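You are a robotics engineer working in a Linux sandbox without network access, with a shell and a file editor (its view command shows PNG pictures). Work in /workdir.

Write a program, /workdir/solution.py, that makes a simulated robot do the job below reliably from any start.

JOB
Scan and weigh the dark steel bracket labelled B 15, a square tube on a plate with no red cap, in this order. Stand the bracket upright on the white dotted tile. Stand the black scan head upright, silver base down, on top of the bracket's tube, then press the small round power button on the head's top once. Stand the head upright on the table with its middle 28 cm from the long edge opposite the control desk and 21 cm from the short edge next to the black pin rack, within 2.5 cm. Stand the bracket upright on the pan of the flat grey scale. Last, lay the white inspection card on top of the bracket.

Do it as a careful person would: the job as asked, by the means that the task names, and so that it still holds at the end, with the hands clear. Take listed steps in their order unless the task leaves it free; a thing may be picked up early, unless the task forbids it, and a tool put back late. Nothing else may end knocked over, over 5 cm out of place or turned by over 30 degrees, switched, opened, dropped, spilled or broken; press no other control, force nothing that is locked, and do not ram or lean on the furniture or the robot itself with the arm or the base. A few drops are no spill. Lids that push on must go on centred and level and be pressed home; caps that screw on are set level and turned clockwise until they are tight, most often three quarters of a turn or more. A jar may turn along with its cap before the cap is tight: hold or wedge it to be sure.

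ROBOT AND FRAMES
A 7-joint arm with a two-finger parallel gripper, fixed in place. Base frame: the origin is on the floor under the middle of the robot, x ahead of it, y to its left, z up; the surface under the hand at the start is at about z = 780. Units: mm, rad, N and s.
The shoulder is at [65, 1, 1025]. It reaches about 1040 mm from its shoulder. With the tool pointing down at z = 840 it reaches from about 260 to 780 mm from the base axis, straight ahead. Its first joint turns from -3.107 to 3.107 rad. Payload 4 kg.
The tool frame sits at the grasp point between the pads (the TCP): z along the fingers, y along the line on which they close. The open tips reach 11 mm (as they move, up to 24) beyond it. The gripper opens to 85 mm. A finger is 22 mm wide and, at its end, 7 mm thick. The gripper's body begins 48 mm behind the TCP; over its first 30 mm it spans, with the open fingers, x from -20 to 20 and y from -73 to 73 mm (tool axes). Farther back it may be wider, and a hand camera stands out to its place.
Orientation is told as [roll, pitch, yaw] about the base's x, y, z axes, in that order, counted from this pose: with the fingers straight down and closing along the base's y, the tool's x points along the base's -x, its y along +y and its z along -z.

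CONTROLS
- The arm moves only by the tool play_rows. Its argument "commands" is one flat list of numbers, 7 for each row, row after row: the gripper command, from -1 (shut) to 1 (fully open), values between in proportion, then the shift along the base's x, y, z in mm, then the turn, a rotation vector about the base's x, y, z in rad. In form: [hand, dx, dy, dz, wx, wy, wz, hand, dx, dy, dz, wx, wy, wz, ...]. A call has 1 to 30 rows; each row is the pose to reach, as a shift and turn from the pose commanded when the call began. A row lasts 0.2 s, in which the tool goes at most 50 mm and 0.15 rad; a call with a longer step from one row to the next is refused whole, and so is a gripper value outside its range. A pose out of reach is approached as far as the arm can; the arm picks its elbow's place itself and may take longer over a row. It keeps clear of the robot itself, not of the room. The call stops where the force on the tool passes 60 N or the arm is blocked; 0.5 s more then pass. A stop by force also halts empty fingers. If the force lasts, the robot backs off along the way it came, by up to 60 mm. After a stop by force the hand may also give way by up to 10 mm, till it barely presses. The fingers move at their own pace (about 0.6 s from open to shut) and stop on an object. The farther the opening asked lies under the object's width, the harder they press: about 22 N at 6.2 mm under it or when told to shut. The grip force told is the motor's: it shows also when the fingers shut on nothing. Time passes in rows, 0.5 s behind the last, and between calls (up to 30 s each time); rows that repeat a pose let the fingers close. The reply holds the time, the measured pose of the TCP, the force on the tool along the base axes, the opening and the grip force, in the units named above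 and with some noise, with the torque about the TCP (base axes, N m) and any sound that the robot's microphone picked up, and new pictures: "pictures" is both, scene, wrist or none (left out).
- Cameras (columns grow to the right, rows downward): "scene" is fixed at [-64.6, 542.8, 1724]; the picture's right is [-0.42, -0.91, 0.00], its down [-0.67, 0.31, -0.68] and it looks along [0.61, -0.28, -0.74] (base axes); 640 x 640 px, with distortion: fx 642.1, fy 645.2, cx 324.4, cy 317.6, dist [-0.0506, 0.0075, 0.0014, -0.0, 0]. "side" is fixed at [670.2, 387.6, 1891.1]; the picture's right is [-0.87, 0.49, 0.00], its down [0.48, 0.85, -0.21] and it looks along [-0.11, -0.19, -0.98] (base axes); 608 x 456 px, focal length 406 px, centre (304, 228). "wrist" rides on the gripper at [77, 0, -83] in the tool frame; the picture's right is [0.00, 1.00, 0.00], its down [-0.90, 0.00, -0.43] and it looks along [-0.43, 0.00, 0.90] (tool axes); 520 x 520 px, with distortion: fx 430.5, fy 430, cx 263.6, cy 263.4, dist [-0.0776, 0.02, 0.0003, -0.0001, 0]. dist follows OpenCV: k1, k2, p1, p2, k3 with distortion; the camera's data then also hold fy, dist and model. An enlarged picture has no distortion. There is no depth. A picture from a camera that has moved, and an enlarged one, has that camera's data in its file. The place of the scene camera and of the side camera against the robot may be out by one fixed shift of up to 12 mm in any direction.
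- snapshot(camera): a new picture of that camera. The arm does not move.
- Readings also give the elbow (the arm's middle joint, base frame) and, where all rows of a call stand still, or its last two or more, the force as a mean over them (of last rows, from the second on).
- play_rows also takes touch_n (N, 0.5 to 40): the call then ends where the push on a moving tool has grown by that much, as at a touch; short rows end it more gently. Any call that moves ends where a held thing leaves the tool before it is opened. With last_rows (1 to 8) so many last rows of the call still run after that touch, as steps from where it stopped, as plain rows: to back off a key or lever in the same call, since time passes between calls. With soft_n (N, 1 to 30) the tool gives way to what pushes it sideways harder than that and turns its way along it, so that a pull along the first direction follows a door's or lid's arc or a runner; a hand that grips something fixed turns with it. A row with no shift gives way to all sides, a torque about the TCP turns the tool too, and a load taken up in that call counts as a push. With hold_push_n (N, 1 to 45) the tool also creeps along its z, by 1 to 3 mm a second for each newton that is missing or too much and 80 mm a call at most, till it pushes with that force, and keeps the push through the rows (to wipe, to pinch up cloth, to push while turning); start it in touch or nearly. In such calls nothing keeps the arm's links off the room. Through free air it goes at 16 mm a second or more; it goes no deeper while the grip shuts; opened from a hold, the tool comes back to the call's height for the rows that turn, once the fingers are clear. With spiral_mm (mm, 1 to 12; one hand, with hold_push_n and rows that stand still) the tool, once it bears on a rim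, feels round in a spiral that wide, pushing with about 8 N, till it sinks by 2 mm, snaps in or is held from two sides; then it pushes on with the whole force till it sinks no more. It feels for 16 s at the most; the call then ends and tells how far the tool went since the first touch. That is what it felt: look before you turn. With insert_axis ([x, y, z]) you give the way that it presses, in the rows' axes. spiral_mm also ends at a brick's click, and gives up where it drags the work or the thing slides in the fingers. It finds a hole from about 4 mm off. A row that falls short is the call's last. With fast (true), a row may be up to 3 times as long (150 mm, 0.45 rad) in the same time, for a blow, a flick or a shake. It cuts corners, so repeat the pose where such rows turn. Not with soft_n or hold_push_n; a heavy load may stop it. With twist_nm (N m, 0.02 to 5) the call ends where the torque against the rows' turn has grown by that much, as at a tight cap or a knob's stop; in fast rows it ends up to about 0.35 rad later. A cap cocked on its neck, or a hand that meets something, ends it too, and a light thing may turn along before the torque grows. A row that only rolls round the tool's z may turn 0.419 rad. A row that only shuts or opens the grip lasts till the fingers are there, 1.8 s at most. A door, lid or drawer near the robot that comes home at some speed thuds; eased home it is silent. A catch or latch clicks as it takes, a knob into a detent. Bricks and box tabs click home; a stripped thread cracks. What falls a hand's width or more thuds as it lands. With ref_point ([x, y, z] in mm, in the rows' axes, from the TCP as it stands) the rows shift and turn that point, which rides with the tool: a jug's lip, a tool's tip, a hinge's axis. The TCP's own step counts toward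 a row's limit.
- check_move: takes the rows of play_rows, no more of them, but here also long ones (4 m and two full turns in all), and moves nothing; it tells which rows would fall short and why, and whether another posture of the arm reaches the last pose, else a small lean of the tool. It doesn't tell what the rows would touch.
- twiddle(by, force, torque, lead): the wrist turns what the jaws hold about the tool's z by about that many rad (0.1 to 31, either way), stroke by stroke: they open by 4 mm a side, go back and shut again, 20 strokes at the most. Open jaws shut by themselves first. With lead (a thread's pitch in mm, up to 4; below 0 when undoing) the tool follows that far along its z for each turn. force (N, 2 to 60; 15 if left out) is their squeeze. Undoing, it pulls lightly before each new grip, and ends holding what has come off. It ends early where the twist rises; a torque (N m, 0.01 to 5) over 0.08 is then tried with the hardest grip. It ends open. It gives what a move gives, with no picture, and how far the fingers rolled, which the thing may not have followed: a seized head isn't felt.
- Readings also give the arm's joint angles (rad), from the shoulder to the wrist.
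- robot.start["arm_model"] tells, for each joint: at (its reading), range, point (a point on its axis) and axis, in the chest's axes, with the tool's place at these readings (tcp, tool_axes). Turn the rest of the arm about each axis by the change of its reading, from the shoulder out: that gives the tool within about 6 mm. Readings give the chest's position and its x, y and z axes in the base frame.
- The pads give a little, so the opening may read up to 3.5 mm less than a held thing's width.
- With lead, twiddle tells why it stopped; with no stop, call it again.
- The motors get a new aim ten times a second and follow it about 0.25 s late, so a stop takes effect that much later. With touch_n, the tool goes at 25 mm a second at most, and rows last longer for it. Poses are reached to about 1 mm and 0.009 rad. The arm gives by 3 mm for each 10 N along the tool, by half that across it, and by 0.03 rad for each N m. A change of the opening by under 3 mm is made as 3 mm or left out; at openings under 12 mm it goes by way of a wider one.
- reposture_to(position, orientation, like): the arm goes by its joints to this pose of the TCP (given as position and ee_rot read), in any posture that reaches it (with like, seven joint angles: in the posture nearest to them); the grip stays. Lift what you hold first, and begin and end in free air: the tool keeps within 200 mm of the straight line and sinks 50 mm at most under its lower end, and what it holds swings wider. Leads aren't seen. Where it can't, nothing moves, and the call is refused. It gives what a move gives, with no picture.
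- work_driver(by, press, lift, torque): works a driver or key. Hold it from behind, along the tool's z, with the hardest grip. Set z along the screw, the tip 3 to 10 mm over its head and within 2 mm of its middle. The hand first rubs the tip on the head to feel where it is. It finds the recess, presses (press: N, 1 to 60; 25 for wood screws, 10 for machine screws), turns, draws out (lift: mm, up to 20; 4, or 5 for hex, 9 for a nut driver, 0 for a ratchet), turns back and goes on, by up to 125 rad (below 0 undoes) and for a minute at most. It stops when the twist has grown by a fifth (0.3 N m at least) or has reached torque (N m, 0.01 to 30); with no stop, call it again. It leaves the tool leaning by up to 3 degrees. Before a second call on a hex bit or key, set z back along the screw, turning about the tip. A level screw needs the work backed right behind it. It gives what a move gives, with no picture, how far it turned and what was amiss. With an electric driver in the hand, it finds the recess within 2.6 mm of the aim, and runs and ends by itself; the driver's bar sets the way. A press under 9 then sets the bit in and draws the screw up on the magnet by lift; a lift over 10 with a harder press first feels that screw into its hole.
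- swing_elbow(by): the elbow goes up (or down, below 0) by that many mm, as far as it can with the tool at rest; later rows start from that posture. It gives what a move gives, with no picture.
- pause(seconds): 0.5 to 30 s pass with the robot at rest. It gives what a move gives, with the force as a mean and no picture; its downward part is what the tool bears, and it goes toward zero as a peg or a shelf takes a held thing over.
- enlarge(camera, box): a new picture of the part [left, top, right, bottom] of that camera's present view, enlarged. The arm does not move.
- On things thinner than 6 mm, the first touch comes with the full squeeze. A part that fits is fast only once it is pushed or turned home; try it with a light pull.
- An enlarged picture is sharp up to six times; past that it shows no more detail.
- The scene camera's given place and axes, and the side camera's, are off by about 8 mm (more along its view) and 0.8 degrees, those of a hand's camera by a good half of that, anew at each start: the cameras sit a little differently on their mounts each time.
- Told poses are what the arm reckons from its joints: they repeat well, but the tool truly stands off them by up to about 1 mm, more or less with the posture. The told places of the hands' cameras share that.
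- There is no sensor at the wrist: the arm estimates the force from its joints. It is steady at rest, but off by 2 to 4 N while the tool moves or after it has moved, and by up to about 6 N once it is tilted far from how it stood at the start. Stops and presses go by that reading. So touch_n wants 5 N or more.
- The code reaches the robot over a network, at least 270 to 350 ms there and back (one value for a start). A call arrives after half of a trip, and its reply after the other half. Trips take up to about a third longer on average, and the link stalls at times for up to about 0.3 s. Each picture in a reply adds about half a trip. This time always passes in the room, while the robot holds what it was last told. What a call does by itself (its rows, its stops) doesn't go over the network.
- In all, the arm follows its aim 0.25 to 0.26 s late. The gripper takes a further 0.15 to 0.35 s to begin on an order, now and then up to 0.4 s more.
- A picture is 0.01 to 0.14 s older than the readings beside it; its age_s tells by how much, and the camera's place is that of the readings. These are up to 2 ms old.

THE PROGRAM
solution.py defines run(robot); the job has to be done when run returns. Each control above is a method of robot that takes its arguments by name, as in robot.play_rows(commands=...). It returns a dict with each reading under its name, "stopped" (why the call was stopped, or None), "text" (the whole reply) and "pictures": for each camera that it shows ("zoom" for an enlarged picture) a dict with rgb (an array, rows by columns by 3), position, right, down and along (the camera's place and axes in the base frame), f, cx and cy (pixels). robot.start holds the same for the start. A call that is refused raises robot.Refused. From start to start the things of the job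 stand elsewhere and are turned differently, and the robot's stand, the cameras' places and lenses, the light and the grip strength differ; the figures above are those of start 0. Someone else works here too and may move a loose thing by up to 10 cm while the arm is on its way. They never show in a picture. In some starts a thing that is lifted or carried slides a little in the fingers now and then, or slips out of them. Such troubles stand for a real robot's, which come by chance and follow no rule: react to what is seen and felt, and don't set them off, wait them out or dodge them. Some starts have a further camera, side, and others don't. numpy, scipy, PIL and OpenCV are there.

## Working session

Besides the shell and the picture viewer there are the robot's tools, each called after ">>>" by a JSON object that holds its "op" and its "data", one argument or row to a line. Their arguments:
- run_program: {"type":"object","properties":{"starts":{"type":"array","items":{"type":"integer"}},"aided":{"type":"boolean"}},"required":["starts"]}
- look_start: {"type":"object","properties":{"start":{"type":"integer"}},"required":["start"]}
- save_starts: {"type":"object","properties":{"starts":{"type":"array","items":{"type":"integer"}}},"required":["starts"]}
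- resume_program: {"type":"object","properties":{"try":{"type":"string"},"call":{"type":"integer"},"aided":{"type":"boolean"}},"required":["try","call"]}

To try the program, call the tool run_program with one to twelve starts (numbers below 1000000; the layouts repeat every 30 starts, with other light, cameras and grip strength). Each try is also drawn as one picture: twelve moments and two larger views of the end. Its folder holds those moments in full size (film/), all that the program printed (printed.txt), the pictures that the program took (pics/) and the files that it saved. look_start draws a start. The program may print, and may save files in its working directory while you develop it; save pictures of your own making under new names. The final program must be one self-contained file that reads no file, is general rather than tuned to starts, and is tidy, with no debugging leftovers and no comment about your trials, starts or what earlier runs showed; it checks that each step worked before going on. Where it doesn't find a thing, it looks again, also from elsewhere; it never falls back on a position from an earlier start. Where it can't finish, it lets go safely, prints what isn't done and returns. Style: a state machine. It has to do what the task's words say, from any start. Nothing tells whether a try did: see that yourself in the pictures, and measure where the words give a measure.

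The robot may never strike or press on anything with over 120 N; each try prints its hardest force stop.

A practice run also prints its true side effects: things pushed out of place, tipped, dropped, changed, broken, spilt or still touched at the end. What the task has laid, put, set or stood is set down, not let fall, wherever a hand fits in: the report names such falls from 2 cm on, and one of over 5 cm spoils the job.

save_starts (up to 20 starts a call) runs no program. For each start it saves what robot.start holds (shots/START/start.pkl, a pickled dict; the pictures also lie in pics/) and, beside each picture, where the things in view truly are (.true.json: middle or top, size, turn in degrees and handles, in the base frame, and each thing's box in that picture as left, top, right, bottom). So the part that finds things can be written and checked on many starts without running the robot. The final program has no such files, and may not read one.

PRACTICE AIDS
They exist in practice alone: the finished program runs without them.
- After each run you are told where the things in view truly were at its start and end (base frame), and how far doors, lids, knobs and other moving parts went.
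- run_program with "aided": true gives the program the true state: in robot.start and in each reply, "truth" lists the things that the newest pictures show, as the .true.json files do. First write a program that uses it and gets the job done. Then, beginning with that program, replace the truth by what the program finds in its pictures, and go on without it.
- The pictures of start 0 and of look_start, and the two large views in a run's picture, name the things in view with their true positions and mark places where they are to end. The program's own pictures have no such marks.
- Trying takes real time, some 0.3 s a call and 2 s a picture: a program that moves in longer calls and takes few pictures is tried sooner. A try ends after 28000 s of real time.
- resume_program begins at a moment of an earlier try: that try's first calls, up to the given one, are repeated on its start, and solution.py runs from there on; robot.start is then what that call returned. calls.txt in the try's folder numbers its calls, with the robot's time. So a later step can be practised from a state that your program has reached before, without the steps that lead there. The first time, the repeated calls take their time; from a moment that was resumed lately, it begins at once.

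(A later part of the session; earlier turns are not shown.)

```bash
cd /workdir; cat src/30_arm.py
```

```text
# --------------------------------------------------------------------------------- the arm

SHOULDER = np.array([60.0, 0, 1025])
UPPER_ARM, FOREARM, HAND = 420.8, 314.3, 309.5
DOWN = np.diag([-1.0, 1, -1, 1])        # the tool at zero roll, pitch and yaw
OPEN, SHUT = 85.0, 0.0
ARM_WEIGHTS = np.array([19.4, 18.9, 10.5])      # the arm's own, as if at the elbow, wrist and TCP
SHOULDER_STRENGTH = 35.0                        # N m; under more than this the arm sags

# Balls (x, y, z, radius) in the tool's frame that enclose the hand behind its fingertips.
HAND_BALLS = np.array([[0, 48, -65, 24], [0, -48, -65, 24], [0, 0, -70, 25], [0, 0, -120, 44],
                       [85, 0, -95, 32], [-50, 0, -95, 26], [55, 20, -190, 30], [55, -20, -190, 30],
                       [0, 0, -180, 48], [0, 0, -245, 48], [0, 0, -HAND, 55]], float)


def wrist_of(poses):
    return place_of(poses) - HAND * poses[..., :3, 2]


def backed(pose, distance):
    return pose @ shift(0, 0, -distance)


def standoff(pose, distance, most=690):
    """The pose backed off along the fingers, and swung round its old TCP into easy reach."""
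    to_shoulder, back = SHOULDER - place_of(pose), -pose[:3, 2]
    span, length = np.linalg.norm(to_shoulder), HAND + distance
    angle = math.acos(unit(to_shoulder) @ back)
    reach = np.clip(np.linalg.norm(length * back - to_shoulder), 320, most)
    easy = math.acos(np.clip((span ** 2 + length ** 2 - reach ** 2) / (2 * span * length), -1, 1))
    swing = turn(unit(np.cross(to_shoulder, back)), easy - angle)
    return shift(place_of(pose)) @ swing @ shift(-place_of(pose)) @ backed(pose, distance)


class Kinematics:
    """The arm's joints and links, for many postures at once."""

    def __init__(self, start):
        model = start["arm_model"]
        chest = shift(start["chest position"])
        chest[:3, :3] = np.transpose(start["chest axes"])
        self.at = np.array(model["at"])
        self.low, self.high = np.transpose(model["range"])
        self.points = apply(chest, model["point"])
        self.axes = unit(np.array(model["axis"]) @ chest[:3, :3].T)
        self.tool = chest @ shift(model["tcp"])
        self.tool[:3, :3] = Rotation.from_matrix(chest[:3, :3] @ np.transpose(model["tool_axes"])).as_matrix()
        self.twists = np.zeros((7, 4, 4))
        self.twists[:, :3, :3] = np.cross(np.eye(3), self.axes[:, None])
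        self.twists[:, :3, 3] = np.cross(self.points, self.axes)

    def forward(self, joints):
        """The tool's pose, and a point on and the direction of each joint's axis."""
        frame, points, axes = np.eye(4), [], []
        for index, twist in enumerate(self.twists):
            angle = (joints[..., index] - self.at[index])[..., None, None]
            frame = frame @ (np.eye(4) + np.sin(angle) * twist + (1 - np.cos(angle)) * (twist @ twist))
            points.append(frame[..., :3, :3] @ self.points[index] + place_of(frame))
            axes.append(frame[..., :3, :3] @ self.axes[index])
        return frame @ self.tool, np.stack(points, -2), np.stack(axes, -2)

    def track(self, joints, paths):
        """The postures in which the arm would follow these paths, one from each posture."""
        postures = []
        for goals in np.moveaxis(paths, 1, 0):
            for _ in range(8):
                poses, points, axes = self.forward(joints)
                error = np.c_[(place_of(goals) - place_of(poses)) / 300,
                              np.cross(poses[:, :3, :3], goals[:, :3, :3], axis=1).sum(2) / 2]
                rates = np.concatenate([np.cross(axes, place_of(poses)[:, None] - points) / 300, axes], 2)
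                square = rates.transpose(0, 2, 1) @ rates + 1e-3 * np.eye(6)
                step = (rates @ np.linalg.solve(square, error[..., None]))[..., 0]
                joints = joints + step / np.maximum(np.abs(step).max(1, keepdims=True) / 0.4, 1)
                if np.abs(step).max() < 0.03:
                    break
            postures.append(joints)
        return np.stack(postures, 1)

    @staticmethod
    def posture(pose, swivel, flip, mirror):
        """Joint angles for a pose: the elbow swivelled from the top, one of two wrists and shoulders."""
        wrist = wrist_of(pose) - SHOULDER
        span = np.linalg.norm(wrist)
        along = (span ** 2 + UPPER_ARM ** 2 - FOREARM ** 2) / (2 * span)
        up = apply(turn(unit(wrist), swivel), unit(Z - wrist[2] * wrist / span ** 2))
        elbow = along * unit(wrist) + math.sqrt(max(UPPER_ARM ** 2 - along ** 2, 0)) * up
        ahead = math.atan2(wrist[1], wrist[0])
        q1 = ahead + wrap(math.atan2(elbow[1], elbow[0]) - ahead, math.pi) + mirror * math.pi
        q2 = math.atan2(elbow[0] * math.cos(q1) + elbow[1] * math.sin(q1), elbow[2])
        frame = turn(Z, q1) @ turn(Y, q2)
        forearm = unit(wrist - elbow) @ frame[:3, :3]
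        q3, q4 = math.atan2(forearm[1], forearm[0]), math.acos(forearm[2])
        frame = frame @ turn(Z, q3) @ turn(Y, q4)
        rest = frame.T[:3, :3] @ pose[:3, :3]
        q5, q6 = math.atan2(rest[1, 2], rest[0, 2]), math.acos(np.clip(rest[2, 2], -1, 1))
        q7 = math.atan2(-rest[2, 1], rest[2, 0])
        if flip:
            q5, q6, q7 = q5 + math.pi, -q6, q7 + math.pi
        return wrap(np.array([q1, q2, -q3, q4, -q5, q6, -q7]))

    @staticmethod
    def balls(poses, elbows):
        """The middles and radii of balls that enclose the arm and the hand."""
        elbows, wrists = elbows[..., None, :], wrist_of(poses)[..., None, :]
        hand = place_of(poses)[..., None, :] + HAND_BALLS[:, :3] @ np.swapaxes(poses[..., :3, :3], -1, -2)
        upper = elbows + np.linspace(0, 0.66, 5)[:, None] * (SHOULDER - elbows)
        lower = elbows + np.linspace(0.25, 0.75, 3)[:, None] * (wrists - elbows)
        return np.concatenate([hand, upper, lower], -2), np.r_[HAND_BALLS[:, 3], np.full(8, 50.0)]


class Arm:
    """Moves the robot and keeps its latest readings."""

    def __init__(self, robot):
        self.robot, self.asked_opening = robot, OPEN
        self.read(robot.start)

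    def read(self, reply):
        self.reply, self.opening, self.joints = reply, reply["opening"], np.array(reply["joint angles"])
        self.pose = shift(reply["position"])
        self.pose[:3, :3] = Rotation.from_euler("xyz", reply["ee_rot"]).as_matrix() @ DOWN[:3, :3]

    def play(self, poses, **options):
        """Plays one row for each pose.  Returns why it was stopped, or None."""
        begin = self.pose
        for first in range(0, len(poses), 26):
            rows = [np.r_[2 * self.asked_opening / OPEN - 1, place_of(pose) - place_of(begin),
                          turn_between(begin, pose)] for pose in poses[first:first + 26]]
            self.read(self.robot.play_rows(commands=np.ravel(rows).tolist(), **options))
            begin = poses[first:first + 26][-1]
            if self.reply["stopped"]:
                return self.reply["stopped"]
            if np.linalg.norm(place_of(self.pose) - place_of(begin)) > 15:
                return "the arm fell short of its pose"
        return None

    def glide(self, *poses, speed=160, **options):
        """Goes smoothly through the poses, at about `speed` mm/s.  Returns why it stopped, or None."""
        poses = [self.pose, *poses]
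        rows = [max(np.linalg.norm(place_of(b) - place_of(a)) / (0.2 * speed),
                    np.linalg.norm(turn_between(a, b)) / min(0.1, speed / 1000), 1e-6)
                for a, b in zip(poses, poses[1:])]
        marks = np.r_[0, np.cumsum(rows)]
        count = math.ceil(marks[-1]) + 3
        pace = np.minimum(np.minimum(np.arange(1, count + 1), np.arange(count, 0, -1)) / 3, 1)
        legs = np.interp(np.cumsum(pace) / pace.sum() * marks[-1], marks, np.arange(len(poses)))
        starts = np.minimum(legs.astype(int), len(rows) - 1)
        steps = [blend(poses[i], poses[i + 1], [leg - i])[0] for i, leg in zip(starts, legs)]
        return self.play(steps + [poses[-1]], **options)

    def move(self, *poses, **options):
        stopped = self.glide(*poses, **options)
        if stopped:
            raise Trouble(f"a move was cut short ({stopped})")

    def feel(self, goal, force, speed=10):
        """Creeps toward the goal and tells whether it touched something on the way."""
        way, before = place_of(goal) - place_of(self.pose), np.array(self.reply["wrist_force"])
        count = math.ceil(np.linalg.norm(way) / (0.2 * speed))
        stopped = self.play(blend(self.pose, goal, np.arange(1, count + 1) / count), touch_n=force)
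        return stopped is not None or (before - self.reply["wrist_force"]) @ unit(way) > force

    def set_opening(self, opening):
        self.asked_opening = opening
        self.play([self.pose] * 4)

    def reposture(self, pose, like):
        angles = Rotation.from_matrix(pose[:3, :3] @ DOWN[:3, :3]).as_euler("xyz")
        self.read(self.robot.reposture_to(position=place_of(pose).tolist(), orientation=angles.tolist(),
                                          like=like.tolist()))
        if self.reply["stopped"]:
            raise Trouble(f"a move was cut short ({self.reply['stopped']})")


# -------------------------------------------------------------------------------- planning

class Box:
    """An upright obstacle."""

    def __init__(self, pose, low, high):
        self.inverse, self.top = np.linalg.inv(pose), pose[2, 3] + high[2]
        self.corners = apply(pose, list(itertools.product(*zip(low, high))))
        self.middle, self.half = (np.array(high) + low) / 2, (np.array(high) - low) / 2

    def gap(self, points, axes=3):
        beyond = np.abs(apply(self.inverse, points) - self.middle) - self.half
        return np.linalg.norm(np.maximum(beyond[..., :axes], 0), axis=-1)


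ROBOT_STAND = [Box(np.eye(4), (-90, -130, 0), (160, 210, 740)),
               Box(np.eye(4), (20, -40, 740), (100, 40, 980)),
               Box(np.eye(4), (-80, 150, 740), (-40, 190, 2000))]

Plan = collections.namedtuple("Plan", "cost option posture")


class Pilot:
    """Picks, among ways to do a step, one that the arm can follow with room to spare."""

    # What it costs to begin in the present posture (None) or in a new one (swivel, flip, mirror).
    BEGINNINGS = [(0.0, None)] + [(1.0 + abs(swivel) + flip / 2 + mirror, (swivel, flip, mirror))
                                  for swivel in (0, -0.4, 0.4, -0.8, 0.8) for flip in (0, 1) for mirror in (0, 1)]

    def __init__(self, arm, kinematics):
        self.arm, self.kinematics = arm, kinematics

    def strain(self, joints, paths, room, load=0.0):
        """The cost of following each path in these postures; infinite where it can't be done."""
        poses, points, axes = self.kinematics.forward(joints)
        middles, radii = self.kinematics.balls(poses, points[:, :, 3])
        gap = np.min([(box.gap(middles) - radii).min((1, 2)) for box in ROBOT_STAND + room], 0)
        margins = np.minimum(joints - self.kinematics.low, self.kinematics.high - joints).min(1)
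        missed = np.linalg.norm(wrist_of(poses) - wrist_of(paths), axis=2).max(1)
        levers = np.stack([points[:, :, 3], wrist_of(poses), place_of(poses)], 2) - SHOULDER
        torque = np.sum(np.cross((ARM_WEIGHTS + [0, 0, load]) @ levers, Z) * axes[:, :, 1], 2) / 1000
        spare = SHOULDER_STRENGTH - np.abs(torque).max(1)
        straight_wrist = np.abs(joints[..., 5]).min(1)
        mirrored = np.cos(joints[:, -1, 0] - np.arctan2(levers[:, -1, 1, 1], levers[:, -1, 1, 0])) < -0.3
        cost = (3 * np.maximum(1 - gap / 40, 0) ** 2 + 3 * np.sum(np.maximum(1 - margins / 0.35, 0) ** 2, 1)
                + np.maximum(2 - spare, 0) + np.maximum(1 - straight_wrist / 0.3, 0) + mirrored)
        return np.where((gap > 0) & (margins.min(1) > 0.02) & (missed < 5) & (spare > 0), cost, np.inf)

    def way_there(self, goals, beginnings, room):
        """The postures in which the arm would get to the goals, and what that costs."""
        parts = np.linspace(0.1, 1, 10)
        straight = np.array([blend(self.arm.pose, goal, parts) for goal in goals])
        joints = np.tile(self.arm.joints, (len(goals), len(parts), 1))
        anew = np.array([beginning is not None for beginning in beginnings])
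        if not anew.all():
            joints[~anew] = self.kinematics.track(joints[~anew, 0], straight[~anew])
        if anew.any():
            ends = np.array([self.kinematics.posture(goal, *beginning)
                             for goal, beginning in zip(goals, beginnings) if beginning])
            ends = self.kinematics.track(ends, goals[anew, None])
            joints[anew] += parts[:, None] * (ends - self.arm.joints)
        curved = self.kinematics.forward(joints)[0]
        stray = np.linalg.norm(place_of(curved) - place_of(straight), axis=2).max(1)
        curved[:, -1] = goals
        cost = self.strain(joints, np.where(anew[:, None, None, None], curved, straight), room)
        return joints[:, -1], cost + np.maximum(stray - 150, 0) / 50

    def rank(self, options, path_for, room, room_at_work, load=0.0):
        """Plans for the (cost, option) pairs that can be carried out, the cheapest first."""
        entries = sorted(((cost + extra, index, beginning) for index, (cost, _) in enumerate(options)
                          for extra, beginning in self.BEGINNINGS), key=lambda entry: entry[0])
        paths, plans = {}, []
        while entries and (len(plans) < 4 or entries[0][0] < plans[0].cost):
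            batch = []
            while entries and len(batch) < 150:
                cost, index, beginning = entries.pop(0)
                if index not in paths:
                    path = np.array(path_for(options[index][1]))
                    reach = np.linalg.norm(wrist_of(path) - SHOULDER, axis=1)
                    paths[index] = path if 250 < reach.min() and reach.max() < 727 else None
                if paths[index] is not None:
                    batch.append((cost, options[index][1], beginning, paths[index]))
            if batch:
                costs, chosen, beginnings, ways = zip(*batch)
                ways = np.array(ways)
                postures, travel = self.way_there(ways[:, 0], beginnings, room)
                work = self.strain(self.kinematics.track(postures, ways), ways, room_at_work, load)
                totals = costs + travel + work
                plans += [Plan(total, option, posture if beginning else None)
                          for total, option, posture, beginning in zip(totals, chosen, postures, beginnings)
                          if np.isfinite(total)]
                plans.sort(key=lambda plan: plan.cost)
        return plans

    def begin(self, options, path_for, room, room_at_work, load=0.0):
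        """Moves to the beginning of the best option's path and returns that option."""
        for plan in self.rank(options, path_for, room, room_at_work, load)[:12]:
            goal = path_for(plan.option)[0]
            if plan.posture is None:
                self.arm.move(goal)
                return plan.option
            with contextlib.suppress(self.arm.robot.Refused):
                self.arm.reposture(goal, plan.posture)
                return plan.option
        raise OutOfReach("the arm has no way to get there")
```

```bash
cd /workdir; cat src/40_work.py
```

```text
# --------------------------------------------------------------------------- the workplace

TABLE_LEVEL = 780.0                     # roughly; it is measured before anything is touched
CLEARANCE = 28.0                        # kept under a carried thing
# From the table's corner: the table, control desk, pin rack, welding jig and stamping place.
FURNITURE = [((0, 0, -150), (890, 1340, 0)), ((645, 480, 0), (890, 1065, 150)), ((565, 35, 0), (605, 300, 70)),
             ((770, -300, 0), (1100, 480, 400)), ((255, 1055, 0), (890, 1340, 30)), ((255, 1250, 0), (890, 1340, 90))]
SUPPORTS = {BRACKET: (TILE, SCALE), HEAD: (BRACKET, TILE, SCALE), CARD: (BRACKET, TILE, SCALE)}


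def pointing(yaw, lean):
    """The tool pointing down, with its camera toward `yaw` and leaning over to that side."""
    return turn(Z, yaw) @ turn(Y, lean) @ turn(Z, math.pi) @ DOWN


def bearing(pose):
    """The direction of a pose's place as seen from the shoulder."""
    return math.atan2(pose[1, 3] - SHOULDER[1], pose[0, 3] - SHOULDER[0])


def footprint(shape):
    parts = np.meshgrid(np.linspace(-0.5, 0.5, 7), np.linspace(-0.5, 0.5, 5), 0)
    return np.stack(parts, -1).reshape(-1, 3) * shape.size


def curve(start, goal, spin, bow):
    """Level poses from start to the goal's place, bowed to the side and turning by `spin`."""
    parts = np.linspace(0, 1, 22)
    way = (place_of(goal) - place_of(start)) * [1, 1, 0]
    turned = np.clip(1.4 * parts - 0.25, 0, 1) * spin
    return np.array([shift(part * way + bow * math.sin(math.pi * part) * np.cross(Z, unit(way)))
                     @ start @ turn(Z, angle) for part, angle in zip(parts, turned)])


class Workplace:
    """Where the table and the things are, as last seen."""

    def __init__(self):
        self.level, self.table, self.where = TABLE_LEVEL, None, {}

    def box(self, shape):
        return Box(self.where[shape], shape.size * [-0.5, -0.5, 0], shape.size * [0.5, 0.5, 1])

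    def furniture(self):
        return [Box(self.table, low, high) for low, high in FURNITURE]

    def obstacles(self, *without):
        """Until all things are found, each place on the table may hold the tallest one missing."""
        boxes = [self.box(shape) for shape in self.where if shape not in without]
        unknown = max((shape.size[2] for shape in (HEAD, BRACKET) if shape not in self.where), default=0)
        if self.table is None:
            return boxes + [Box(shift(0, 0, self.level), (150, -800, -150), (1200, 1200, unknown))]
        return boxes + self.furniture() + [Box(self.table, (0, 0, 0), (*FURNITURE[0][1][:2], unknown))]

    def supports(self, shape):
        return [self.box(other) for other in SUPPORTS.get(shape, ()) if other in self.where]

    def ground(self, shape, points):
        """The level at which the shape would rest at these points; 0 where it can't be."""
        levels = np.full(np.shape(points)[:-1], self.level)
        for box in self.supports(shape):
            levels = np.maximum(levels, box.top * (box.gap(points, axes=2) == 0))
        if self.table is not None:
            table, *fixed = self.furniture()
            free = [box.gap(points, axes=2) > 0 for box in fixed if box.top > self.level + 50]
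            levels = levels * np.all(free + [table.gap(points, axes=2) < 5], 0)
        return levels

    def stands_on(self, shape, support):
        box = self.box(support)
        return abs(self.where[shape][2, 3] - box.top) < 5 and box.gap(place_of(self.where[shape]), axes=2) == 0

    def gaps(self, shape, poses, box):
        """How far the shape's footprint is from the box, at each of the poses."""
        corners = footprint(shape) @ np.swapaxes(poses[:, :3, :3], 1, 2) + place_of(poses)[:, None]
        return box.gap(corners, axes=2).min(1)

    def crowding(self, shape, poses):
        """For each pose of a thing on the table: from 0 in the open to 1 against something."""
        gaps = [self.gaps(shape, poses, box) for box in self.obstacles(shape) if box.top > self.level + 5]
        return np.maximum(1 - np.min(gaps, 0) / 25, 0)

    def carry_route(self, shape, start, goal, spin, bow):
        """Poses for a carried thing: low, and rising in good time over whatever lies under it."""
        poses = curve(start, goal, spin, bow)
        floor = np.r_[start[2, 3], np.full(len(poses) - 2, self.level), goal[2, 3]]
        for box in self.obstacles(shape):
            gaps = self.gaps(shape, poses, box)
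            near = gaps < 30
            if box.top > start[2, 3] + 25:      # a tall neighbour is left behind, not climbed
                near &= (gaps < gaps[0] - 1) | (gaps == 0) & (np.arange(len(poses)) > 1)
            floor = np.where(near, np.maximum(floor, box.top), floor)
        along = np.r_[0, np.cumsum(np.linalg.norm(np.diff(place_of(poses), axis=0), axis=1))]
        poses[:, 2, 3] = np.max(floor - 1.3 * np.abs(along - along[:, None]), 1) + CLEARANCE
        return poses


class Eyes:
    """Finds things with the hand's camera, taking hints from the scene camera."""

    FAR, NEAR = 260, 120                # how far from a thing the fingers are for a look at it

    def __init__(self, arm, pilot, workplace):
        self.arm, self.pilot, self.workplace = arm, pilot, workplace
        self.mount, self.calibrated = np.eye(4), False

    def picture(self, camera):
        return self.arm.robot.snapshot(camera=camera)["pictures"][camera]

    def wrist_view(self):
        view = View(self.picture("wrist"), self.mount)
        half = self.arm.opening / 2
        for side in (-1, 1):
            finger = [(x, side * y, z) for x in (-14, 14)
                      for y, z in ((half - 3, 24), (half + 11, 24), (half - 12, -45), (75, -45))]
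            view.cover(apply(self.arm.pose, finger))
        return view

    def look_at(self, pose, side=0.0, lean=0.15, aside=(0, 0), distance=FAR, insist=0.3):
        """Points the camera at a place, from about `side` rad off the far side of it."""
        def path_for(yaw):
            return [standoff(shift(place_of(pose)) @ pointing(yaw, lean) @ shift(*aside, 0), distance)]

        options = [(insist * abs(off), bearing(pose) + side + off) for off in np.linspace(-2.8, 2.8, 15)]
        room = self.workplace.obstacles()
        self.pilot.begin(options, path_for, room, room)

    def match(self, shape, view, guess, within, step=7.0):
        """The best score and pose of a thing near the guess.  Its last known pose is favoured."""
        workplace, hits = self.workplace, [(0.0, guess)]
        for other in (HEAD, BRACKET):
            if other in workplace.where and other not in [shape, *SUPPORTS.get(shape, ())]:
                view.cover(workplace.box(other).corners)
        tops = [box.top for box in workplace.supports(shape) if box.gap(place_of(guess), axes=2) < within]
        for level in [workplace.level] + tops:
            def allowed(points):
                return workplace.ground(shape, points) == level

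            middle = np.r_[place_of(guess)[:2], level]
            found = [(*search(shape, view, middle, within, allowed, step, loose=not self.calibrated), 0.0)]
            if guess is workplace.where.get(shape):
                found.append((*settle(shape, [stand(*middle, yaw_of(guess))], view), 0.05))
            hits += [(merit + favour, stand(*place_of(pose)[:2], level, yaw_of(pose)))
                     for pose, merit, favour in found if merit and allowed(place_of(pose))]
        return max(hits, key=lambda hit: hit[0])

    def sight(self, shape):
        """Looks for a thing near its last known place, from where the hand is.  Tells if it is seen."""
        merit, pose = self.match(shape, self.wrist_view(), self.workplace.where[shape], 130)
        if merit >= shape.least:
            self.workplace.where[shape] = pose
        return merit >= shape.least

    def confirm(self, shape):
        """Tells, from close by, whether a thing is still where it was last seen."""
        return settle(shape, [self.workplace.where[shape]], self.wrist_view())[1] > 0.25

    def guesses(self, shape):
        """Places to look for a thing: where it was, where the scene camera sees it, everywhere."""
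        level = self.workplace.level
        if shape in self.workplace.where:
            yield self.workplace.where[shape], 0.0
            yield self.workplace.where[shape], 1.5
        for side in (0.0, -1.5):
            yield self.match(shape, View(self.picture("scene")), shift(560, 180, level), 700, step=9)[1], side
        for y, x in itertools.product((250, 500, 750, 0, -250), (400, 700)):
            yield shift(x, y, level), 0.0

    def find(self, shape):
        """Looks about till the thing is seen clearly, near the middle of a picture."""
        for guess, side in self.guesses(shape):
            with contextlib.suppress(Trouble):
                for _ in range(2):
                    self.look_at(raised(guess, shape.size[2] / 2), side)
                    merit, pose = self.match(shape, self.wrist_view(), guess, 270)
                    if merit >= shape.least and apart(pose, guess) < 70:
                        self.workplace.where[shape] = pose
                        return
                    if merit < 0.7 * shape.least or apart(pose, guess) < 70:
                        break
                    guess = pose
        raise Trouble(f"the {shape.name} is nowhere to be seen")

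    def locate(self, shape):
        if not self.sight(shape):
            self.find(shape)

    def lamps_lit(self):
        """Whether the scan head's lamps shine, seen from where the hand is."""
        view, head = self.wrist_view(), self.workplace.where[HEAD]
        patch = np.stack(np.meshgrid(np.arange(-6, 7), np.arange(-9, 10), 0), -1).reshape(-1, 3)
        light = sample(view.grey, view.project(apply(head, LAMPS + patch)))
        return np.percentile(light, 92) - np.median(light) > 70

    def calibrate(self):
        """Finds how the hand's camera sits, and the table's level, from four views of the tile."""
        tile, views = self.workplace.where[TILE], []
        for side, lean, aside in ((-1.7, 0.5, (0, -35)), (0.0, -0.1, (-25, 60)),
                                  (1.7, 0.5, (10, 35)), (0.0, 0.2, (-10, -60))):
            self.look_at(tile @ shift(0, 0, TILE.size[2]), side, lean, aside, insist=1.5)
            view = self.wrist_view()
            pose, merit = search(TILE, view, place_of(tile), 70, loose=True)
            if merit >= TILE.least and abs(wrap(yaw_of(pose) - yaw_of(tile))) < 0.2:
                views.append((view, *dark_spots(view, pose, DOTS, 5)))
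        views = [(view, dots, pixels) for view, dots, pixels in views if len(dots) > 15]
        if len(views) < 3:
            raise Trouble("the tile is out of sight")

        def unpack(values):
            return shift(values[:3]) @ turn(values[3:6]), shift(values[6:9]) @ tile @ turn(Z, values[9])

        def errors(values):
            """The misses in units of their usual size; a shift of a whole view counts for less."""
            mount, pose = unpack(values)
            misses = [values[:3] / 6, values[3:6] / 0.01, (pose[2, 3] - TABLE_LEVEL) / 5]
            for view, dots, pixels in views:
                view.pose = view.told @ mount
                miss = view.project(apply(pose, dots)) - pixels
                misses.append(np.ravel(miss - 0.95 * miss.mean(0)) / 0.2)
            return np.hstack(misses)

        values = least_squares(errors, np.zeros(10), loss="soft_l1", x_scale="jac").x
        if np.percentile(np.abs(errors(values)), 75) > 1.5 or np.linalg.norm(values[:3]) > 30:
            raise Trouble("the views of the tile don't agree")
        self.mount, self.workplace.where[TILE] = unpack(values)
        self.workplace.level, self.calibrated = self.workplace.where[TILE][2, 3], True

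    def find_edge(self, middle, outward):
        """The point, straight `outward` of `middle` or inward of it, where the table top ends."""
        inside = shift(middle - 40 * outward)
        self.look_at(inside, wrap(math.atan2(-outward[1], -outward[0]) - bearing(inside)), distance=330)
        view, across = self.wrist_view(), np.arange(-190.0, 190)
        best, found = 25, None
        for slant in np.linspace(-0.06, 0.06, 13):
            along = np.linspace(-130, 130, 66)[:, None] * (np.cross(Z, outward) + slant * outward)
            points = middle + across[:, None, None] * outward + along
            light, shown = sample(view.grey, view.project(points)), view.shows(points)
            shown = shown[:-4] & shown[4:]
            drop = np.sum((light[:-4] - light[4:]) * shown, 1) / np.maximum(shown.sum(1), 40)
            if drop.max() > best:
                best, found = drop.max(), middle + (across[drop.argmax()] + 2) * outward
        if found is None:
            raise Trouble("the table's edge is out of sight")
        return found

    def measure_table(self):
        level = self.workplace.level
        left = self.find_edge(np.array([220, 550, level]), -X)
        right = self.find_edge(np.array([220, -100, level]), -X)
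        end = self.find_edge(np.array([right[0] + 220, -370, level]), -Y)
        along = unit(left - right)
        self.workplace.table = stand(*(right + along * ((end - right) @ along)), math.atan2(-along[0], along[1]))
```

```bash
cd /workdir; cat src/50_job.py; cat dev/debug.py
```

```text
# --------------------------------------------------------------------------------- the job

TIP = 23.0                              # from the TCP to the fingertips, when nearly shut
SPINS = np.radians(np.arange(-150, 151, 30))
BOWS = (0, -70, 70, -150, 150, -250, 250)
CARD_INSET = 16.0                       # the card's middle stays this far within the table's edge

# pose: the tool in the thing's frame.  skew: how far off square the fingers come in, for reach.
Grip = collections.namedtuple("Grip", "cost pose width skew")


def skewed(pose, angle):
    return pose @ shift(0, 0, -5) @ turn(X, angle) @ shift(0, 0, 5)


def fingertips(yaw, lean):
    """The tool with the lowest edge of its fingertips at the origin."""
    return pointing(yaw, lean) @ shift(-11 * np.sign(lean), 0, -TIP)


def head_grips(*skews):
    """The head is taken over its middle from the button's end, which keeps clear of its lever."""
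    return [Grip((lean - 35) / 20 + abs(skew) / 2, shift(0, 0, 122 + abs(skew) / 3) @ pointing(0, lean * DEG),
                 74.0, skew * DEG) for lean in (35, 45) for skew in skews]


BRACKET_GRIPS = [Grip(abs(lean) / 40, shift(TUBE - 22 * Z) @ pointing(quarter * math.pi / 2, lean * DEG), 57.5, 0.0)
                 for quarter in range(4) for lean in (0, -15, 15, -30, 30, -42, 42)]
HEAD_GRIPS, FAR_HEAD_GRIPS = head_grips(0), head_grips(0, -3, 3, -6, 6, -9, 9, -12, 12, -15, 15)


class State(enum.Enum):
    CALIBRATE = "calibrate the hand's camera"
    MEASURE_TABLE = "measure the table's edges"
    SURVEY = "find the things"
    BRACKET_TO_TILE = "stand the bracket on the tile"
    HEAD_INTO_REACH = "slide the scan head to where the arm can lift it"
    HEAD_TO_BRACKET = "stand the scan head on the bracket"
    PRESS_BUTTON = "press the power button"
    HEAD_TO_TABLE = "stand the scan head on its spot on the table"
    BRACKET_TO_SCALE = "stand the bracket on the scale"
    CARD_TO_EDGE = "slide the card over the table's edge"
    CARD_TO_BRACKET = "lay the card on the bracket"
    FINAL_CHECK = "check the result"
    DONE = "done"


class Job:
    """The state machine.  Each state's method does its step, checks it and names the next state."""

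    TRIES = 8
    AFTER_TROUBLE = {State.HEAD_INTO_REACH: State.HEAD_TO_BRACKET, State.CARD_TO_BRACKET: State.CARD_TO_EDGE}

    def __init__(self, robot):
        self.arm, self.workplace = Arm(robot), Workplace()
        self.pilot = Pilot(self.arm, Kinematics(robot.start))
        self.eyes = Eyes(self.arm, self.pilot, self.workplace)
        self.where = self.workplace.where
        self.lamps_before, self.clicked, self.press_force = None, False, 9
        self.doubted = np.eye(4)

    def run(self, state=State.CALIBRATE):
        visits = collections.Counter()
        while state is not State.DONE:
            visits[state] += 1
            if visits[state] > self.TRIES:
                print("Not done:", "; ".join(step.value for step in list(State)[list(State).index(state):-1]))
                return
            try:
                state = getattr(self, state.name.lower())()
            except (Trouble, self.arm.robot.Refused) as trouble:
                print(f"Could not {state.value}: {trouble}.")
                self.back_off()
                state = self.AFTER_TROUBLE.get(state, state)
        print("The job is done.")

    # States

    def calibrate(self):
        self.eyes.find(TILE)
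        self.eyes.calibrate()
        return State.MEASURE_TABLE

    def measure_table(self):
        self.eyes.measure_table()
        return State.SURVEY

    def survey(self):
        for shape in (HEAD, BRACKET, SCALE, CARD):
            if shape not in self.where:
                self.eyes.find(shape)
        return State.BRACKET_TO_TILE

    def bracket_to_tile(self):
        if not self.workplace.stands_on(BRACKET, TILE):
            self.eyes.find(TILE)
        self.stand_on(BRACKET, BRACKET_GRIPS, apply(self.where[TILE], TILE.size[2] * Z), within=10)
        return State.HEAD_TO_BRACKET

    def head_into_reach(self):
        def ways():
            head = self.where[HEAD]
            for nearer, aside, spin in itertools.product(range(50, 211, 40), range(-80, 81, 40), SPINS[4:-4]):
                goal = shift(-nearer, aside, 0) @ head @ turn(Z, spin)
                crowding = self.workplace.crowding(HEAD, curve(head, goal, spin, 0))
                if crowding.max() < max(crowding[0] + 0.05, 0.7):
                    too_far = max(apart(goal, shift(SHOULDER)) - 570, 0)
                    yield too_far / 15 + apart(goal, head) / 100 + abs(spin) + 3 * crowding[-1], goal, spin, 0

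        self.transfer(HEAD, FAR_HEAD_GRIPS, ways, slide=True)
        return State.HEAD_TO_BRACKET

    def head_to_bracket(self):
        if not self.workplace.stands_on(HEAD, BRACKET):
            self.eyes.find(BRACKET)
        if not self.workplace.stands_on(BRACKET, TILE):
            return State.BRACKET_TO_TILE
        try:
            self.stand_on(HEAD, HEAD_GRIPS, apply(self.where[BRACKET], TUBE), within=8, seat=SEAT)
        except OutOfReach:
            return State.HEAD_INTO_REACH
        return State.PRESS_BUTTON

    def press_button(self):
        def path_for(option):
            press = self.where[HEAD] @ shift(BUTTON) @ fingertips(*option)
            return [standoff(press, Eyes.FAR - 40), standoff(press, Eyes.NEAR), raised(press, 35), press]

        options = [(abs(yaw) / 60, (yaw * DEG, 15 * DEG)) for yaw in (0, -25, 25, 50)]
        far, near, ready, press = path_for(self.approach(HEAD, lambda: options, path_for))
        if self.lamps_before is None:
            self.lamps_before = self.eyes.lamps_lit()
        elif self.clicked or self.eyes.lamps_lit() != self.lamps_before:
            return State.HEAD_TO_TABLE
        if not self.workplace.stands_on(HEAD, BRACKET):
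            return State.HEAD_TO_BRACKET
        self.arm.set_opening(SHUT)
        self.close_in(HEAD, ready)
        self.arm.move(raised(press, 10), speed=40)
        self.arm.feel(raised(press, -7), self.press_force, speed=4)
        self.clicked = "click" in self.arm.reply["text"]
        self.press_force = min(self.press_force + 3, 15)
        self.arm.move(ready, near, speed=80)
        self.arm.set_opening(OPEN)
        switched = self.eyes.lamps_lit() != self.lamps_before
        self.arm.move(far)
        if not (switched or self.clicked):
            raise Trouble("the button did not click and the lamps are as before")
        return State.HEAD_TO_TABLE

    def head_to_table(self):
        self.stand_on(HEAD, HEAD_GRIPS, self.head_spot(), within=6)
        return State.FINAL_CHECK if self.workplace.stands_on(CARD, BRACKET) else State.BRACKET_TO_SCALE

    def bracket_to_scale(self):
        if not self.workplace.stands_on(BRACKET, SCALE):
            self.eyes.find(SCALE)
        self.stand_on(BRACKET, BRACKET_GRIPS, apply(self.where[SCALE], PAN), within=10)
        return State.CARD_TO_EDGE

    def card_to_edge(self):
        self.eyes.find(CARD)
        if self.workplace.stands_on(CARD, BRACKET):
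            return State.FINAL_CHECK
        goal = self.card_goal()
        for _ in range(9):
            if (self.card_overhangs() and apart(self.where[CARD], goal) < 40
                    and abs(wrap(yaw_of(self.where[CARD]) - yaw_of(goal), math.pi)) < 12 * DEG):
                return State.CARD_TO_BRACKET
            self.slide_card(goal)
        raise Trouble("the card does not follow the fingers")

    def card_to_bracket(self):
        def path_for(option):
            return self.card_path(self.where[CARD], *option)

        self.eyes.find(BRACKET)
        if not self.workplace.stands_on(BRACKET, SCALE):
            return State.BRACKET_TO_SCALE
        option = self.approach(CARD, lambda: self.card_options(self.where[CARD]), path_for)
        if not self.card_overhangs():
            raise Trouble("the card does not stand out over the table's edge")
        self.arm.set_opening(30)
        _, _, ready, pinch, *route, lay, clear, away = path_for(option)
        self.arm.move(ready, speed=80)
        if self.arm.feel(pinch, 8, speed=20):
            raise Trouble("the fingers met something")
        with self.holding(CARD, 2.5, 1.5, pinch, route):
            self.arm.move(route[0], speed=50)
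            self.arm.move(*route[1:], speed=110)
            self.arm.move(lay, speed=30)
        self.arm.set_opening(22)
        self.arm.move(clear, speed=50)
        self.arm.move(away)
        self.arm.set_opening(OPEN)
        return State.FINAL_CHECK

    def final_check(self):
        self.eyes.find(CARD)
        if not self.workplace.stands_on(CARD, BRACKET):
            return State.CARD_TO_EDGE
        self.eyes.find(HEAD)
        if np.linalg.norm(place_of(self.where[HEAD]) - self.head_spot()) > 10:
            return State.HEAD_TO_TABLE
        return State.DONE

    # Moves that several states share

    def head_spot(self):
        return apply(self.workplace.table, [*HEAD_SPOT, 0])

    def back_off(self):
        with contextlib.suppress(Trouble, self.arm.robot.Refused):
            self.arm.set_opening(min(self.arm.opening + 22, OPEN))
            clear = backed(self.arm.pose, 60)
            self.arm.move(clear, standoff(raised(clear, 120), 0), speed=80)
            self.arm.set_opening(OPEN)

    def approach(self, shape, options, path_for, load=0.0):
        """Goes to the second pose of the best option's path, looking at the thing on the way."""
        for _ in range(4):
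            expected = self.where[shape]
            option = self.pilot.begin(options(), path_for, self.workplace.obstacles(),
                                      self.workplace.obstacles(shape), load)
            if not self.eyes.sight(shape):
                self.eyes.find(shape)
            elif not differs(expected, self.where[shape]):
                far, near = path_for(option)[:2]
                self.arm.move(near)
                if self.eyes.sight(shape) and not differs(expected, self.where[shape]):
                    return option
                self.arm.move(far)
        raise Trouble(f"the {shape.name} is not where it was seen")

    def close_in(self, shape, ready):
        """Moves close to a thing for a last look.  The same pose of it is not doubted twice."""
        self.arm.move(ready, speed=100)
        if not self.eyes.confirm(shape) and differs(self.doubted, self.where[shape]):
            self.doubted = self.where[shape]
            raise Trouble(f"the {shape.name} is not where it was seen")

    def stand_on(self, shape, grips, spot, within, seat=np.zeros(3)):
        """Stands a thing with its `seat` on the spot, and checks that it is within that distance."""
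        def ways():
            return [(abs(spin) / 3 + abs(bow) / 200, stand(*spot, yaw_of(self.where[shape]) + spin) @ shift(-seat),
                     spin, bow) for spin in SPINS for bow in BOWS]

        self.transfer(shape, grips, ways)
        if np.linalg.norm(apply(self.where[shape], seat) - spot) > within:
            raise Trouble(f"the {shape.name} stands off its place")

    def transfer(self, shape, grips, ways, slide=False):
        """Carries or slides a thing by one of the (cost, goal, spin, bow) ways, and looks at it."""
        def route_for(*way):
            if slide:
                return raised(curve(self.where[shape], *way), 5)
            return self.workplace.carry_route(shape, self.where[shape], *way)

        def options():
            rated = [(cost + route_for(*way)[:, 2, 3].mean() / 15, way) for cost, *way in ways()]
            return [(grip.cost + cost, (grip, *way)) for grip in grips for cost, way in rated]

        def path_for(option):
            grip, goal, spin, bow = option
            take, put = skewed(self.where[shape] @ grip.pose, grip.skew), goal @ grip.pose
            route = [skewed(pose @ grip.pose, grip.skew * max(1 - index / 18, 0))
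                     for index, pose in enumerate(route_for(goal, spin, bow))]
            return [standoff(take, Eyes.FAR), standoff(take, Eyes.NEAR), standoff(take, 50, 722), take,
                    *route, put, backed(put, 55), standoff(put, Eyes.FAR - 40)]

        option = self.approach(shape, options, path_for, 0.0 if slide else WEIGHTS[shape])
        grip = option[0]
        _, _, ready, take, *route, put, clear, away = path_for(option)
        self.close_in(shape, ready)
        if self.arm.feel(take, 10, speed=20):
            raise Trouble("the fingers met something")
        with self.holding(shape, grip.width, 4.5 + 35 * abs(grip.skew), take, route):
            self.arm.move(route[0], speed=40)
            self.arm.move(*route[1:], speed=40 if slide else 110)
            if not self.arm.feel(raised(put, -8), 8):
                raise Trouble("there is nothing to set it on")
        self.arm.set_opening(OPEN)
        self.arm.move(clear, speed=60)
        self.arm.move(away)
        self.eyes.locate(shape)

    @contextlib.contextmanager
    def holding(self, shape, width, within, take, route):
        """Grips a thing and keeps track of it.  In case of trouble it is put back where it was."""
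        def held():
            return abs(self.arm.opening - width) < within

        self.arm.set_opening(SHUT)
        if not held():
            raise Trouble(f"the {shape.name} is not between the fingers")
        in_hand = np.linalg.inv(take) @ self.where[shape]
        try:
            yield
        except Trouble:
            self.arm.set_opening(SHUT)
            if held():
                reached = int(np.argmin([apart(pose, self.arm.pose) for pose in route]))
                self.arm.glide(*route[reached::-1], speed=80)
                self.arm.feel(raised(take, -8), 8)
            raise
        finally:
            pose = self.arm.pose @ in_hand
            level = max(self.workplace.ground(shape, place_of(pose)), self.workplace.level)
            self.where[shape] = stand(*place_of(pose)[:2], level, yaw_of(pose))

    # The card

    def card_overhangs(self):
        return abs(apply(np.linalg.inv(self.workplace.table), place_of(self.where[CARD]))[0] - CARD_INSET) < 4.5

    def card_path(self, card, heading, side, spin, bow):
        """Pinches the card's overhang from `heading`, and lays it on the tube turned by `spin`."""
        start = stand(*place_of(card), yaw_of(self.workplace.table) + heading)
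        grip = shift(-44 - TIP, 0, 2) @ turn(Y, math.pi / 2) @ turn(Z, side * math.pi / 2)
        goal = shift(apply(self.where[BRACKET], TUBE))
        route = self.workplace.carry_route(CARD, start @ shift(44, 0, 0), goal, spin, bow)
        route[:, 2, 3] = np.maximum(route[:, 2, 3], self.workplace.level + 105)
        dip = turn(Y, 5 * DEG)
        lay = stand(*place_of(goal) + 3 * Z, yaw_of(route[-1])) @ dip @ grip
        return [start @ turn(Y, 55 * DEG) @ backed(grip, 200), start @ turn(Y, 35 * DEG) @ backed(grip, 90),
                start @ backed(grip, 45), start @ grip, *route @ dip @ grip, lay,
                shift(-60 * route[-1][:3, 0]) @ lay, shift(-60 * route[-1][:3, 0] + 180 * Z) @ lay]

    def card_options(self, card, headings=range(-45, 46, 15), spins=SPINS[2:-2], bows=BOWS[:5]):
        axis = wrap(yaw_of(card) - yaw_of(self.workplace.table), math.pi)
        return [(abs(heading * DEG - axis) + abs(spin) / 4 + abs(bow) / 200, (heading * DEG, side, spin, bow))
                for heading in headings if abs(heading * DEG - axis) < 33 * DEG
                for side in (-1, 1) for spin in spins for bow in bows]

    def slide_routes(self, goal):
        """(cost, bow, poses) for sliding the card to the goal, with its inner end toward +x."""
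        spin = wrap(yaw_of(goal) - yaw_of(self.where[CARD]), math.pi)
        start = stand(*place_of(self.where[CARD]), yaw_of(goal) - spin)
        routes = []
        for bow in BOWS[:5] if apart(start, goal) > 100 else [0]:
            poses = curve(start, goal, spin, bow)
            crowding = np.sum(self.workplace.crowding(CARD, poses) ** 2)
            routes.append((abs(bow) / 150 + abs(spin) / 3 + crowding, bow, poses))
        return sorted(routes, key=lambda route: route[0])

    def card_goal(self):
        """A pose at the table's edge that the card can be slid to, and taken from."""
        table = self.workplace.table
        along = apply(np.linalg.inv(table), place_of(self.where[CARD]))[1]
        options = []
        for aside, heading in itertools.product(range(-160, 401, 80), (-45, -15, 15, 30, 45)):
            goal = table @ stand(CARD_INSET, along + aside, 0, 0.55 * heading * DEG)
            cost = abs(aside) / 200 + self.slide_routes(goal)[0][0]
            options += [(cost + more, (goal, *option))
                        for more, option in self.card_options(goal, [heading], SPINS[3:-3:2], [0])]
        room = self.workplace.obstacles(CARD)
        plans = self.pilot.rank(options, lambda option: self.card_path(*option), room, room)
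        if not plans:
            raise OutOfReach("the arm can't take the card anywhere along the edge")
        return plans[0].option[0]

    def slide_card(self, goal):
        """One stroke of the fingertips, which slides the card toward the goal."""
        def path_for(option):
            poses = self.slide_routes(goal)[0][2]
            length = np.linalg.norm(np.diff(place_of(poses), axis=0), axis=1).sum()
            poses = poses[np.linspace(0, 21 if length < 190 else 21 * 140 / length, 8).astype(int)]
            stroke = poses @ shift(24, 0, CARD.size[2]) @ fingertips(*option)
            return [standoff(stroke[0], Eyes.FAR - 40), standoff(stroke[0], Eyes.NEAR), raised(stroke[0], 25),
                    *stroke, raised(stroke[-1], 20), standoff(stroke[-1], Eyes.FAR - 40)]

        options = [(abs(lean) / 15, (yaw * DEG, lean * DEG)) for yaw in range(0, 360, 30)
                   for lean in (0, -10, 10, -20, 20, -30, 30, -40, 40, -50)]
        option = self.approach(CARD, lambda: options, path_for)
        self.arm.set_opening(34)
        _, _, ready, *stroke, clear, away = path_for(option)
        self.close_in(CARD, ready)
        if not self.arm.feel(raised(stroke[0], -8), 6):
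            raise Trouble("the fingers did not reach the card")
        self.arm.play([self.arm.pose] * 3, hold_push_n=12)
        sunk = self.arm.pose[2, 3] - stroke[0][2, 3]
        self.arm.glide(*[raised(pose, sunk) for pose in stroke[1:]], speed=45, hold_push_n=12)
        self.where[CARD] = stroke[-1] @ np.linalg.inv(shift(24, 0, CARD.size[2]) @ fingertips(*option))
        self.arm.glide(raised(self.arm.pose, 20), speed=50)
        self.arm.set_opening(OPEN)
        self.arm.move(away)
        self.eyes.locate(CARD)


def run(robot):
    Job(robot).run()


# ---- development logging (not part of the final program)
import time as _time
np.set_printoptions(precision=1, suppress=True, linewidth=200)
_NAMES = {'welded bracket': BRACKET, 'black scan head': HEAD, 'calibration tile': TILE, 'parts scale pan': SCALE, 'index card': CARD}
_KNOWN = ('time_s', 'position', 'ee_rot', 'wrist_force', 'ft_torque', 'opening', 'finger_force', 'joint angles', 'elbow',
          'chest position', 'chest axes', "joints allow a turn about the tool's z of")


class _Logged:
    def __init__(self, robot):
        self.robot, self.start, self.Refused, self.n, self.truth, self.told = robot, robot.start, robot.Refused, 0, {}, {}
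        self.shots, self.state, self.last = [], '', {k: robot.start[k] for k in ('position', 'ee_rot', 'opening')}

    def __getattr__(self, name):
        def call(**kw):
            try:
                r = getattr(self.robot, name)(**kw)
            except self.Refused as e:
                print('   . REFUSED', name, str(e)[:200])
                raise
            self.n += 1
            note = ''
            for t in r.get('truth', []):
                if t['name'] in _NAMES:
                    sh = _NAMES[t['name']]
                    c = t.get('centre', t.get('top'))
                    z = t['foot_top_z'][0] if 'foot_top_z' in t else 780
                    self.truth[sh] = stand(c[0], c[1] + (18 if sh is SCALE else 0), z, t['yaw'] * DEG) @ shift(-8.75 * (sh is BRACKET), 0, 0)
                    now = (*c, t['yaw'], t.get('tilt', 0))
                    if sh in self.told and np.abs(np.subtract(now, self.told[sh])).max() > 1.5:
                        note += f' [{sh.name} {now}]'
                    self.told[sh] = now
                elif t['name'] == 'welding table top':
                    self.corner = np.array(t['top']) - [445, 670, 0]
                elif t.get('now') and t['name'] not in ('near clamp arm', 'air supply valve'):
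                    note += f" [{t['name']} {t['now']}]"
            if name in ('snapshot', 'enlarge'):
                print(f'   . {self.n} {name} {kw}{note}')
                for cam, pic in r['pictures'].items():
                    self.shots.append((cam, list(pic['position']), pic['age_s'] if 'age_s' in pic else 0, self.state, self.last,
                                       {t['name']: t for t in r.get('truth', []) if t['name'] in _NAMES}))
                with open('shots.pkl', 'wb') as f:
                    __import__('pickle').dump(self.shots, f)
                return r
            self.last = {k: r[k] for k in ('position', 'ee_rot', 'opening')}
            extra = [l[:70] for l in r['text'].split('\n') if l.split(':')[0] not in _KNOWN and not l.startswith('mean force')]
            opts = {k: v for k, v in kw.items() if k not in ('commands', 'position', 'orientation', 'like')}
            print(f"   . {self.n} {r['time_s']:.0f}s {name[:4]} {len(kw.get('commands', [])) // 7} {opts or ''} p{r['position']} F{r['wrist_force']} T{r['ft_torque']} op {r['opening']} {r['finger_force']}",
                  'q', ' '.join(f'{a:.1f}' for a in r['joint angles']), extra or '', note)
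            return r
        return call


def _error(robot, shape, pose):
    if shape not in robot.truth:
        return ''
    t = robot.truth[shape]
    d = place_of(pose) - place_of(t)
    return f"err {d} {wrap(yaw_of(pose) - yaw_of(t), math.pi if shape is CARD else 2 * math.pi) / DEG:.1f}"


_search, _run = search, run


def run(robot):
    global search
    robot = _Logged(robot)

    def search(shape, view, *a, **k):
        pose, merit = _search(shape, view, *a, **k)
        if pose is not None:
            print(f'  SEE {shape.name} {merit:.2f} {place_of(pose)} {yaw_of(pose) / DEG:.0f}', _error(robot, shape, pose))
        return pose, merit

    sight = Eyes.match

    def sighted(self, shape, view, guess, within, step=7.0):
        merit, pose = sight(self, shape, view, guess, within, step)
        print(f'  SIGHT {shape.name} {within} {merit:.2f}', 'MISSED' * (merit < shape.least), f'{place_of(pose)} {_error(robot, shape, pose)}')
        return merit, pose
    Eyes.match = sighted

    def confirm(self, shape):
        pose, merit = settle(shape, [self.workplace.where[shape]], self.wrist_view())
        print('confirm', shape.name, round(merit, 2), round(apart(pose, self.workplace.where[shape]), 1))
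        return merit > 0.25
    Eyes.confirm = confirm

    def wrap_state(name):
        method = getattr(Job, name)

        def logged(self):
            print(f'STATE {name} cpu {_time.process_time():.0f}')
            robot.state = name
            result = method(self)
            if name == 'calibrate':
                m = self.eyes.mount
                print('  MOUNT', m[:3, 3], Rotation.from_matrix(m[:3, :3]).as_rotvec() / DEG, 'level', self.workplace.level, _error(robot, TILE, self.where[TILE]))
                np.save('mount.npy', m)
            if name == 'measure_table':
                print('  TABLE', place_of(self.workplace.table), yaw_of(self.workplace.table) / DEG, getattr(robot, 'corner', ''))
            return result
        setattr(Job, name, logged)

    for state in State:
        if hasattr(Job, state.name.lower()):
            wrap_state(state.name.lower())
    rank = Pilot.rank

    def ranked(self, options, *a):
        t0 = _time.process_time()
        plans = rank(self, options, *a)
        if plans:
            o = plans[0].option
            o = [(round(x.cost, 1), x.width, round(x.skew / DEG)) if isinstance(x, Grip) else np.round(place_of(x) if np.ndim(x) == 2 else x, 2).tolist() for x in (o if isinstance(o, tuple) else [o])]
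            print(f'  PLAN {plans[0].cost - min(c for c, _ in options):.1f} {o} {plans[0].posture} cpu {_time.process_time() - t0:.1f}')
        return plans
    Pilot.rank = ranked
    import sys

    class Tee:
        def __init__(self):
            self.file, self.out = open('log.txt', 'w'), sys.stdout

        def write(self, text):
            self.file.write(text)
            self.file.flush()
            if text.startswith(('Could', 'Not done', 'The job')):
                self.out.write(text[:110] + '\n')

        def flush(self):
            pass
    with contextlib.redirect_stdout(Tee()):
        _run(robot)
```

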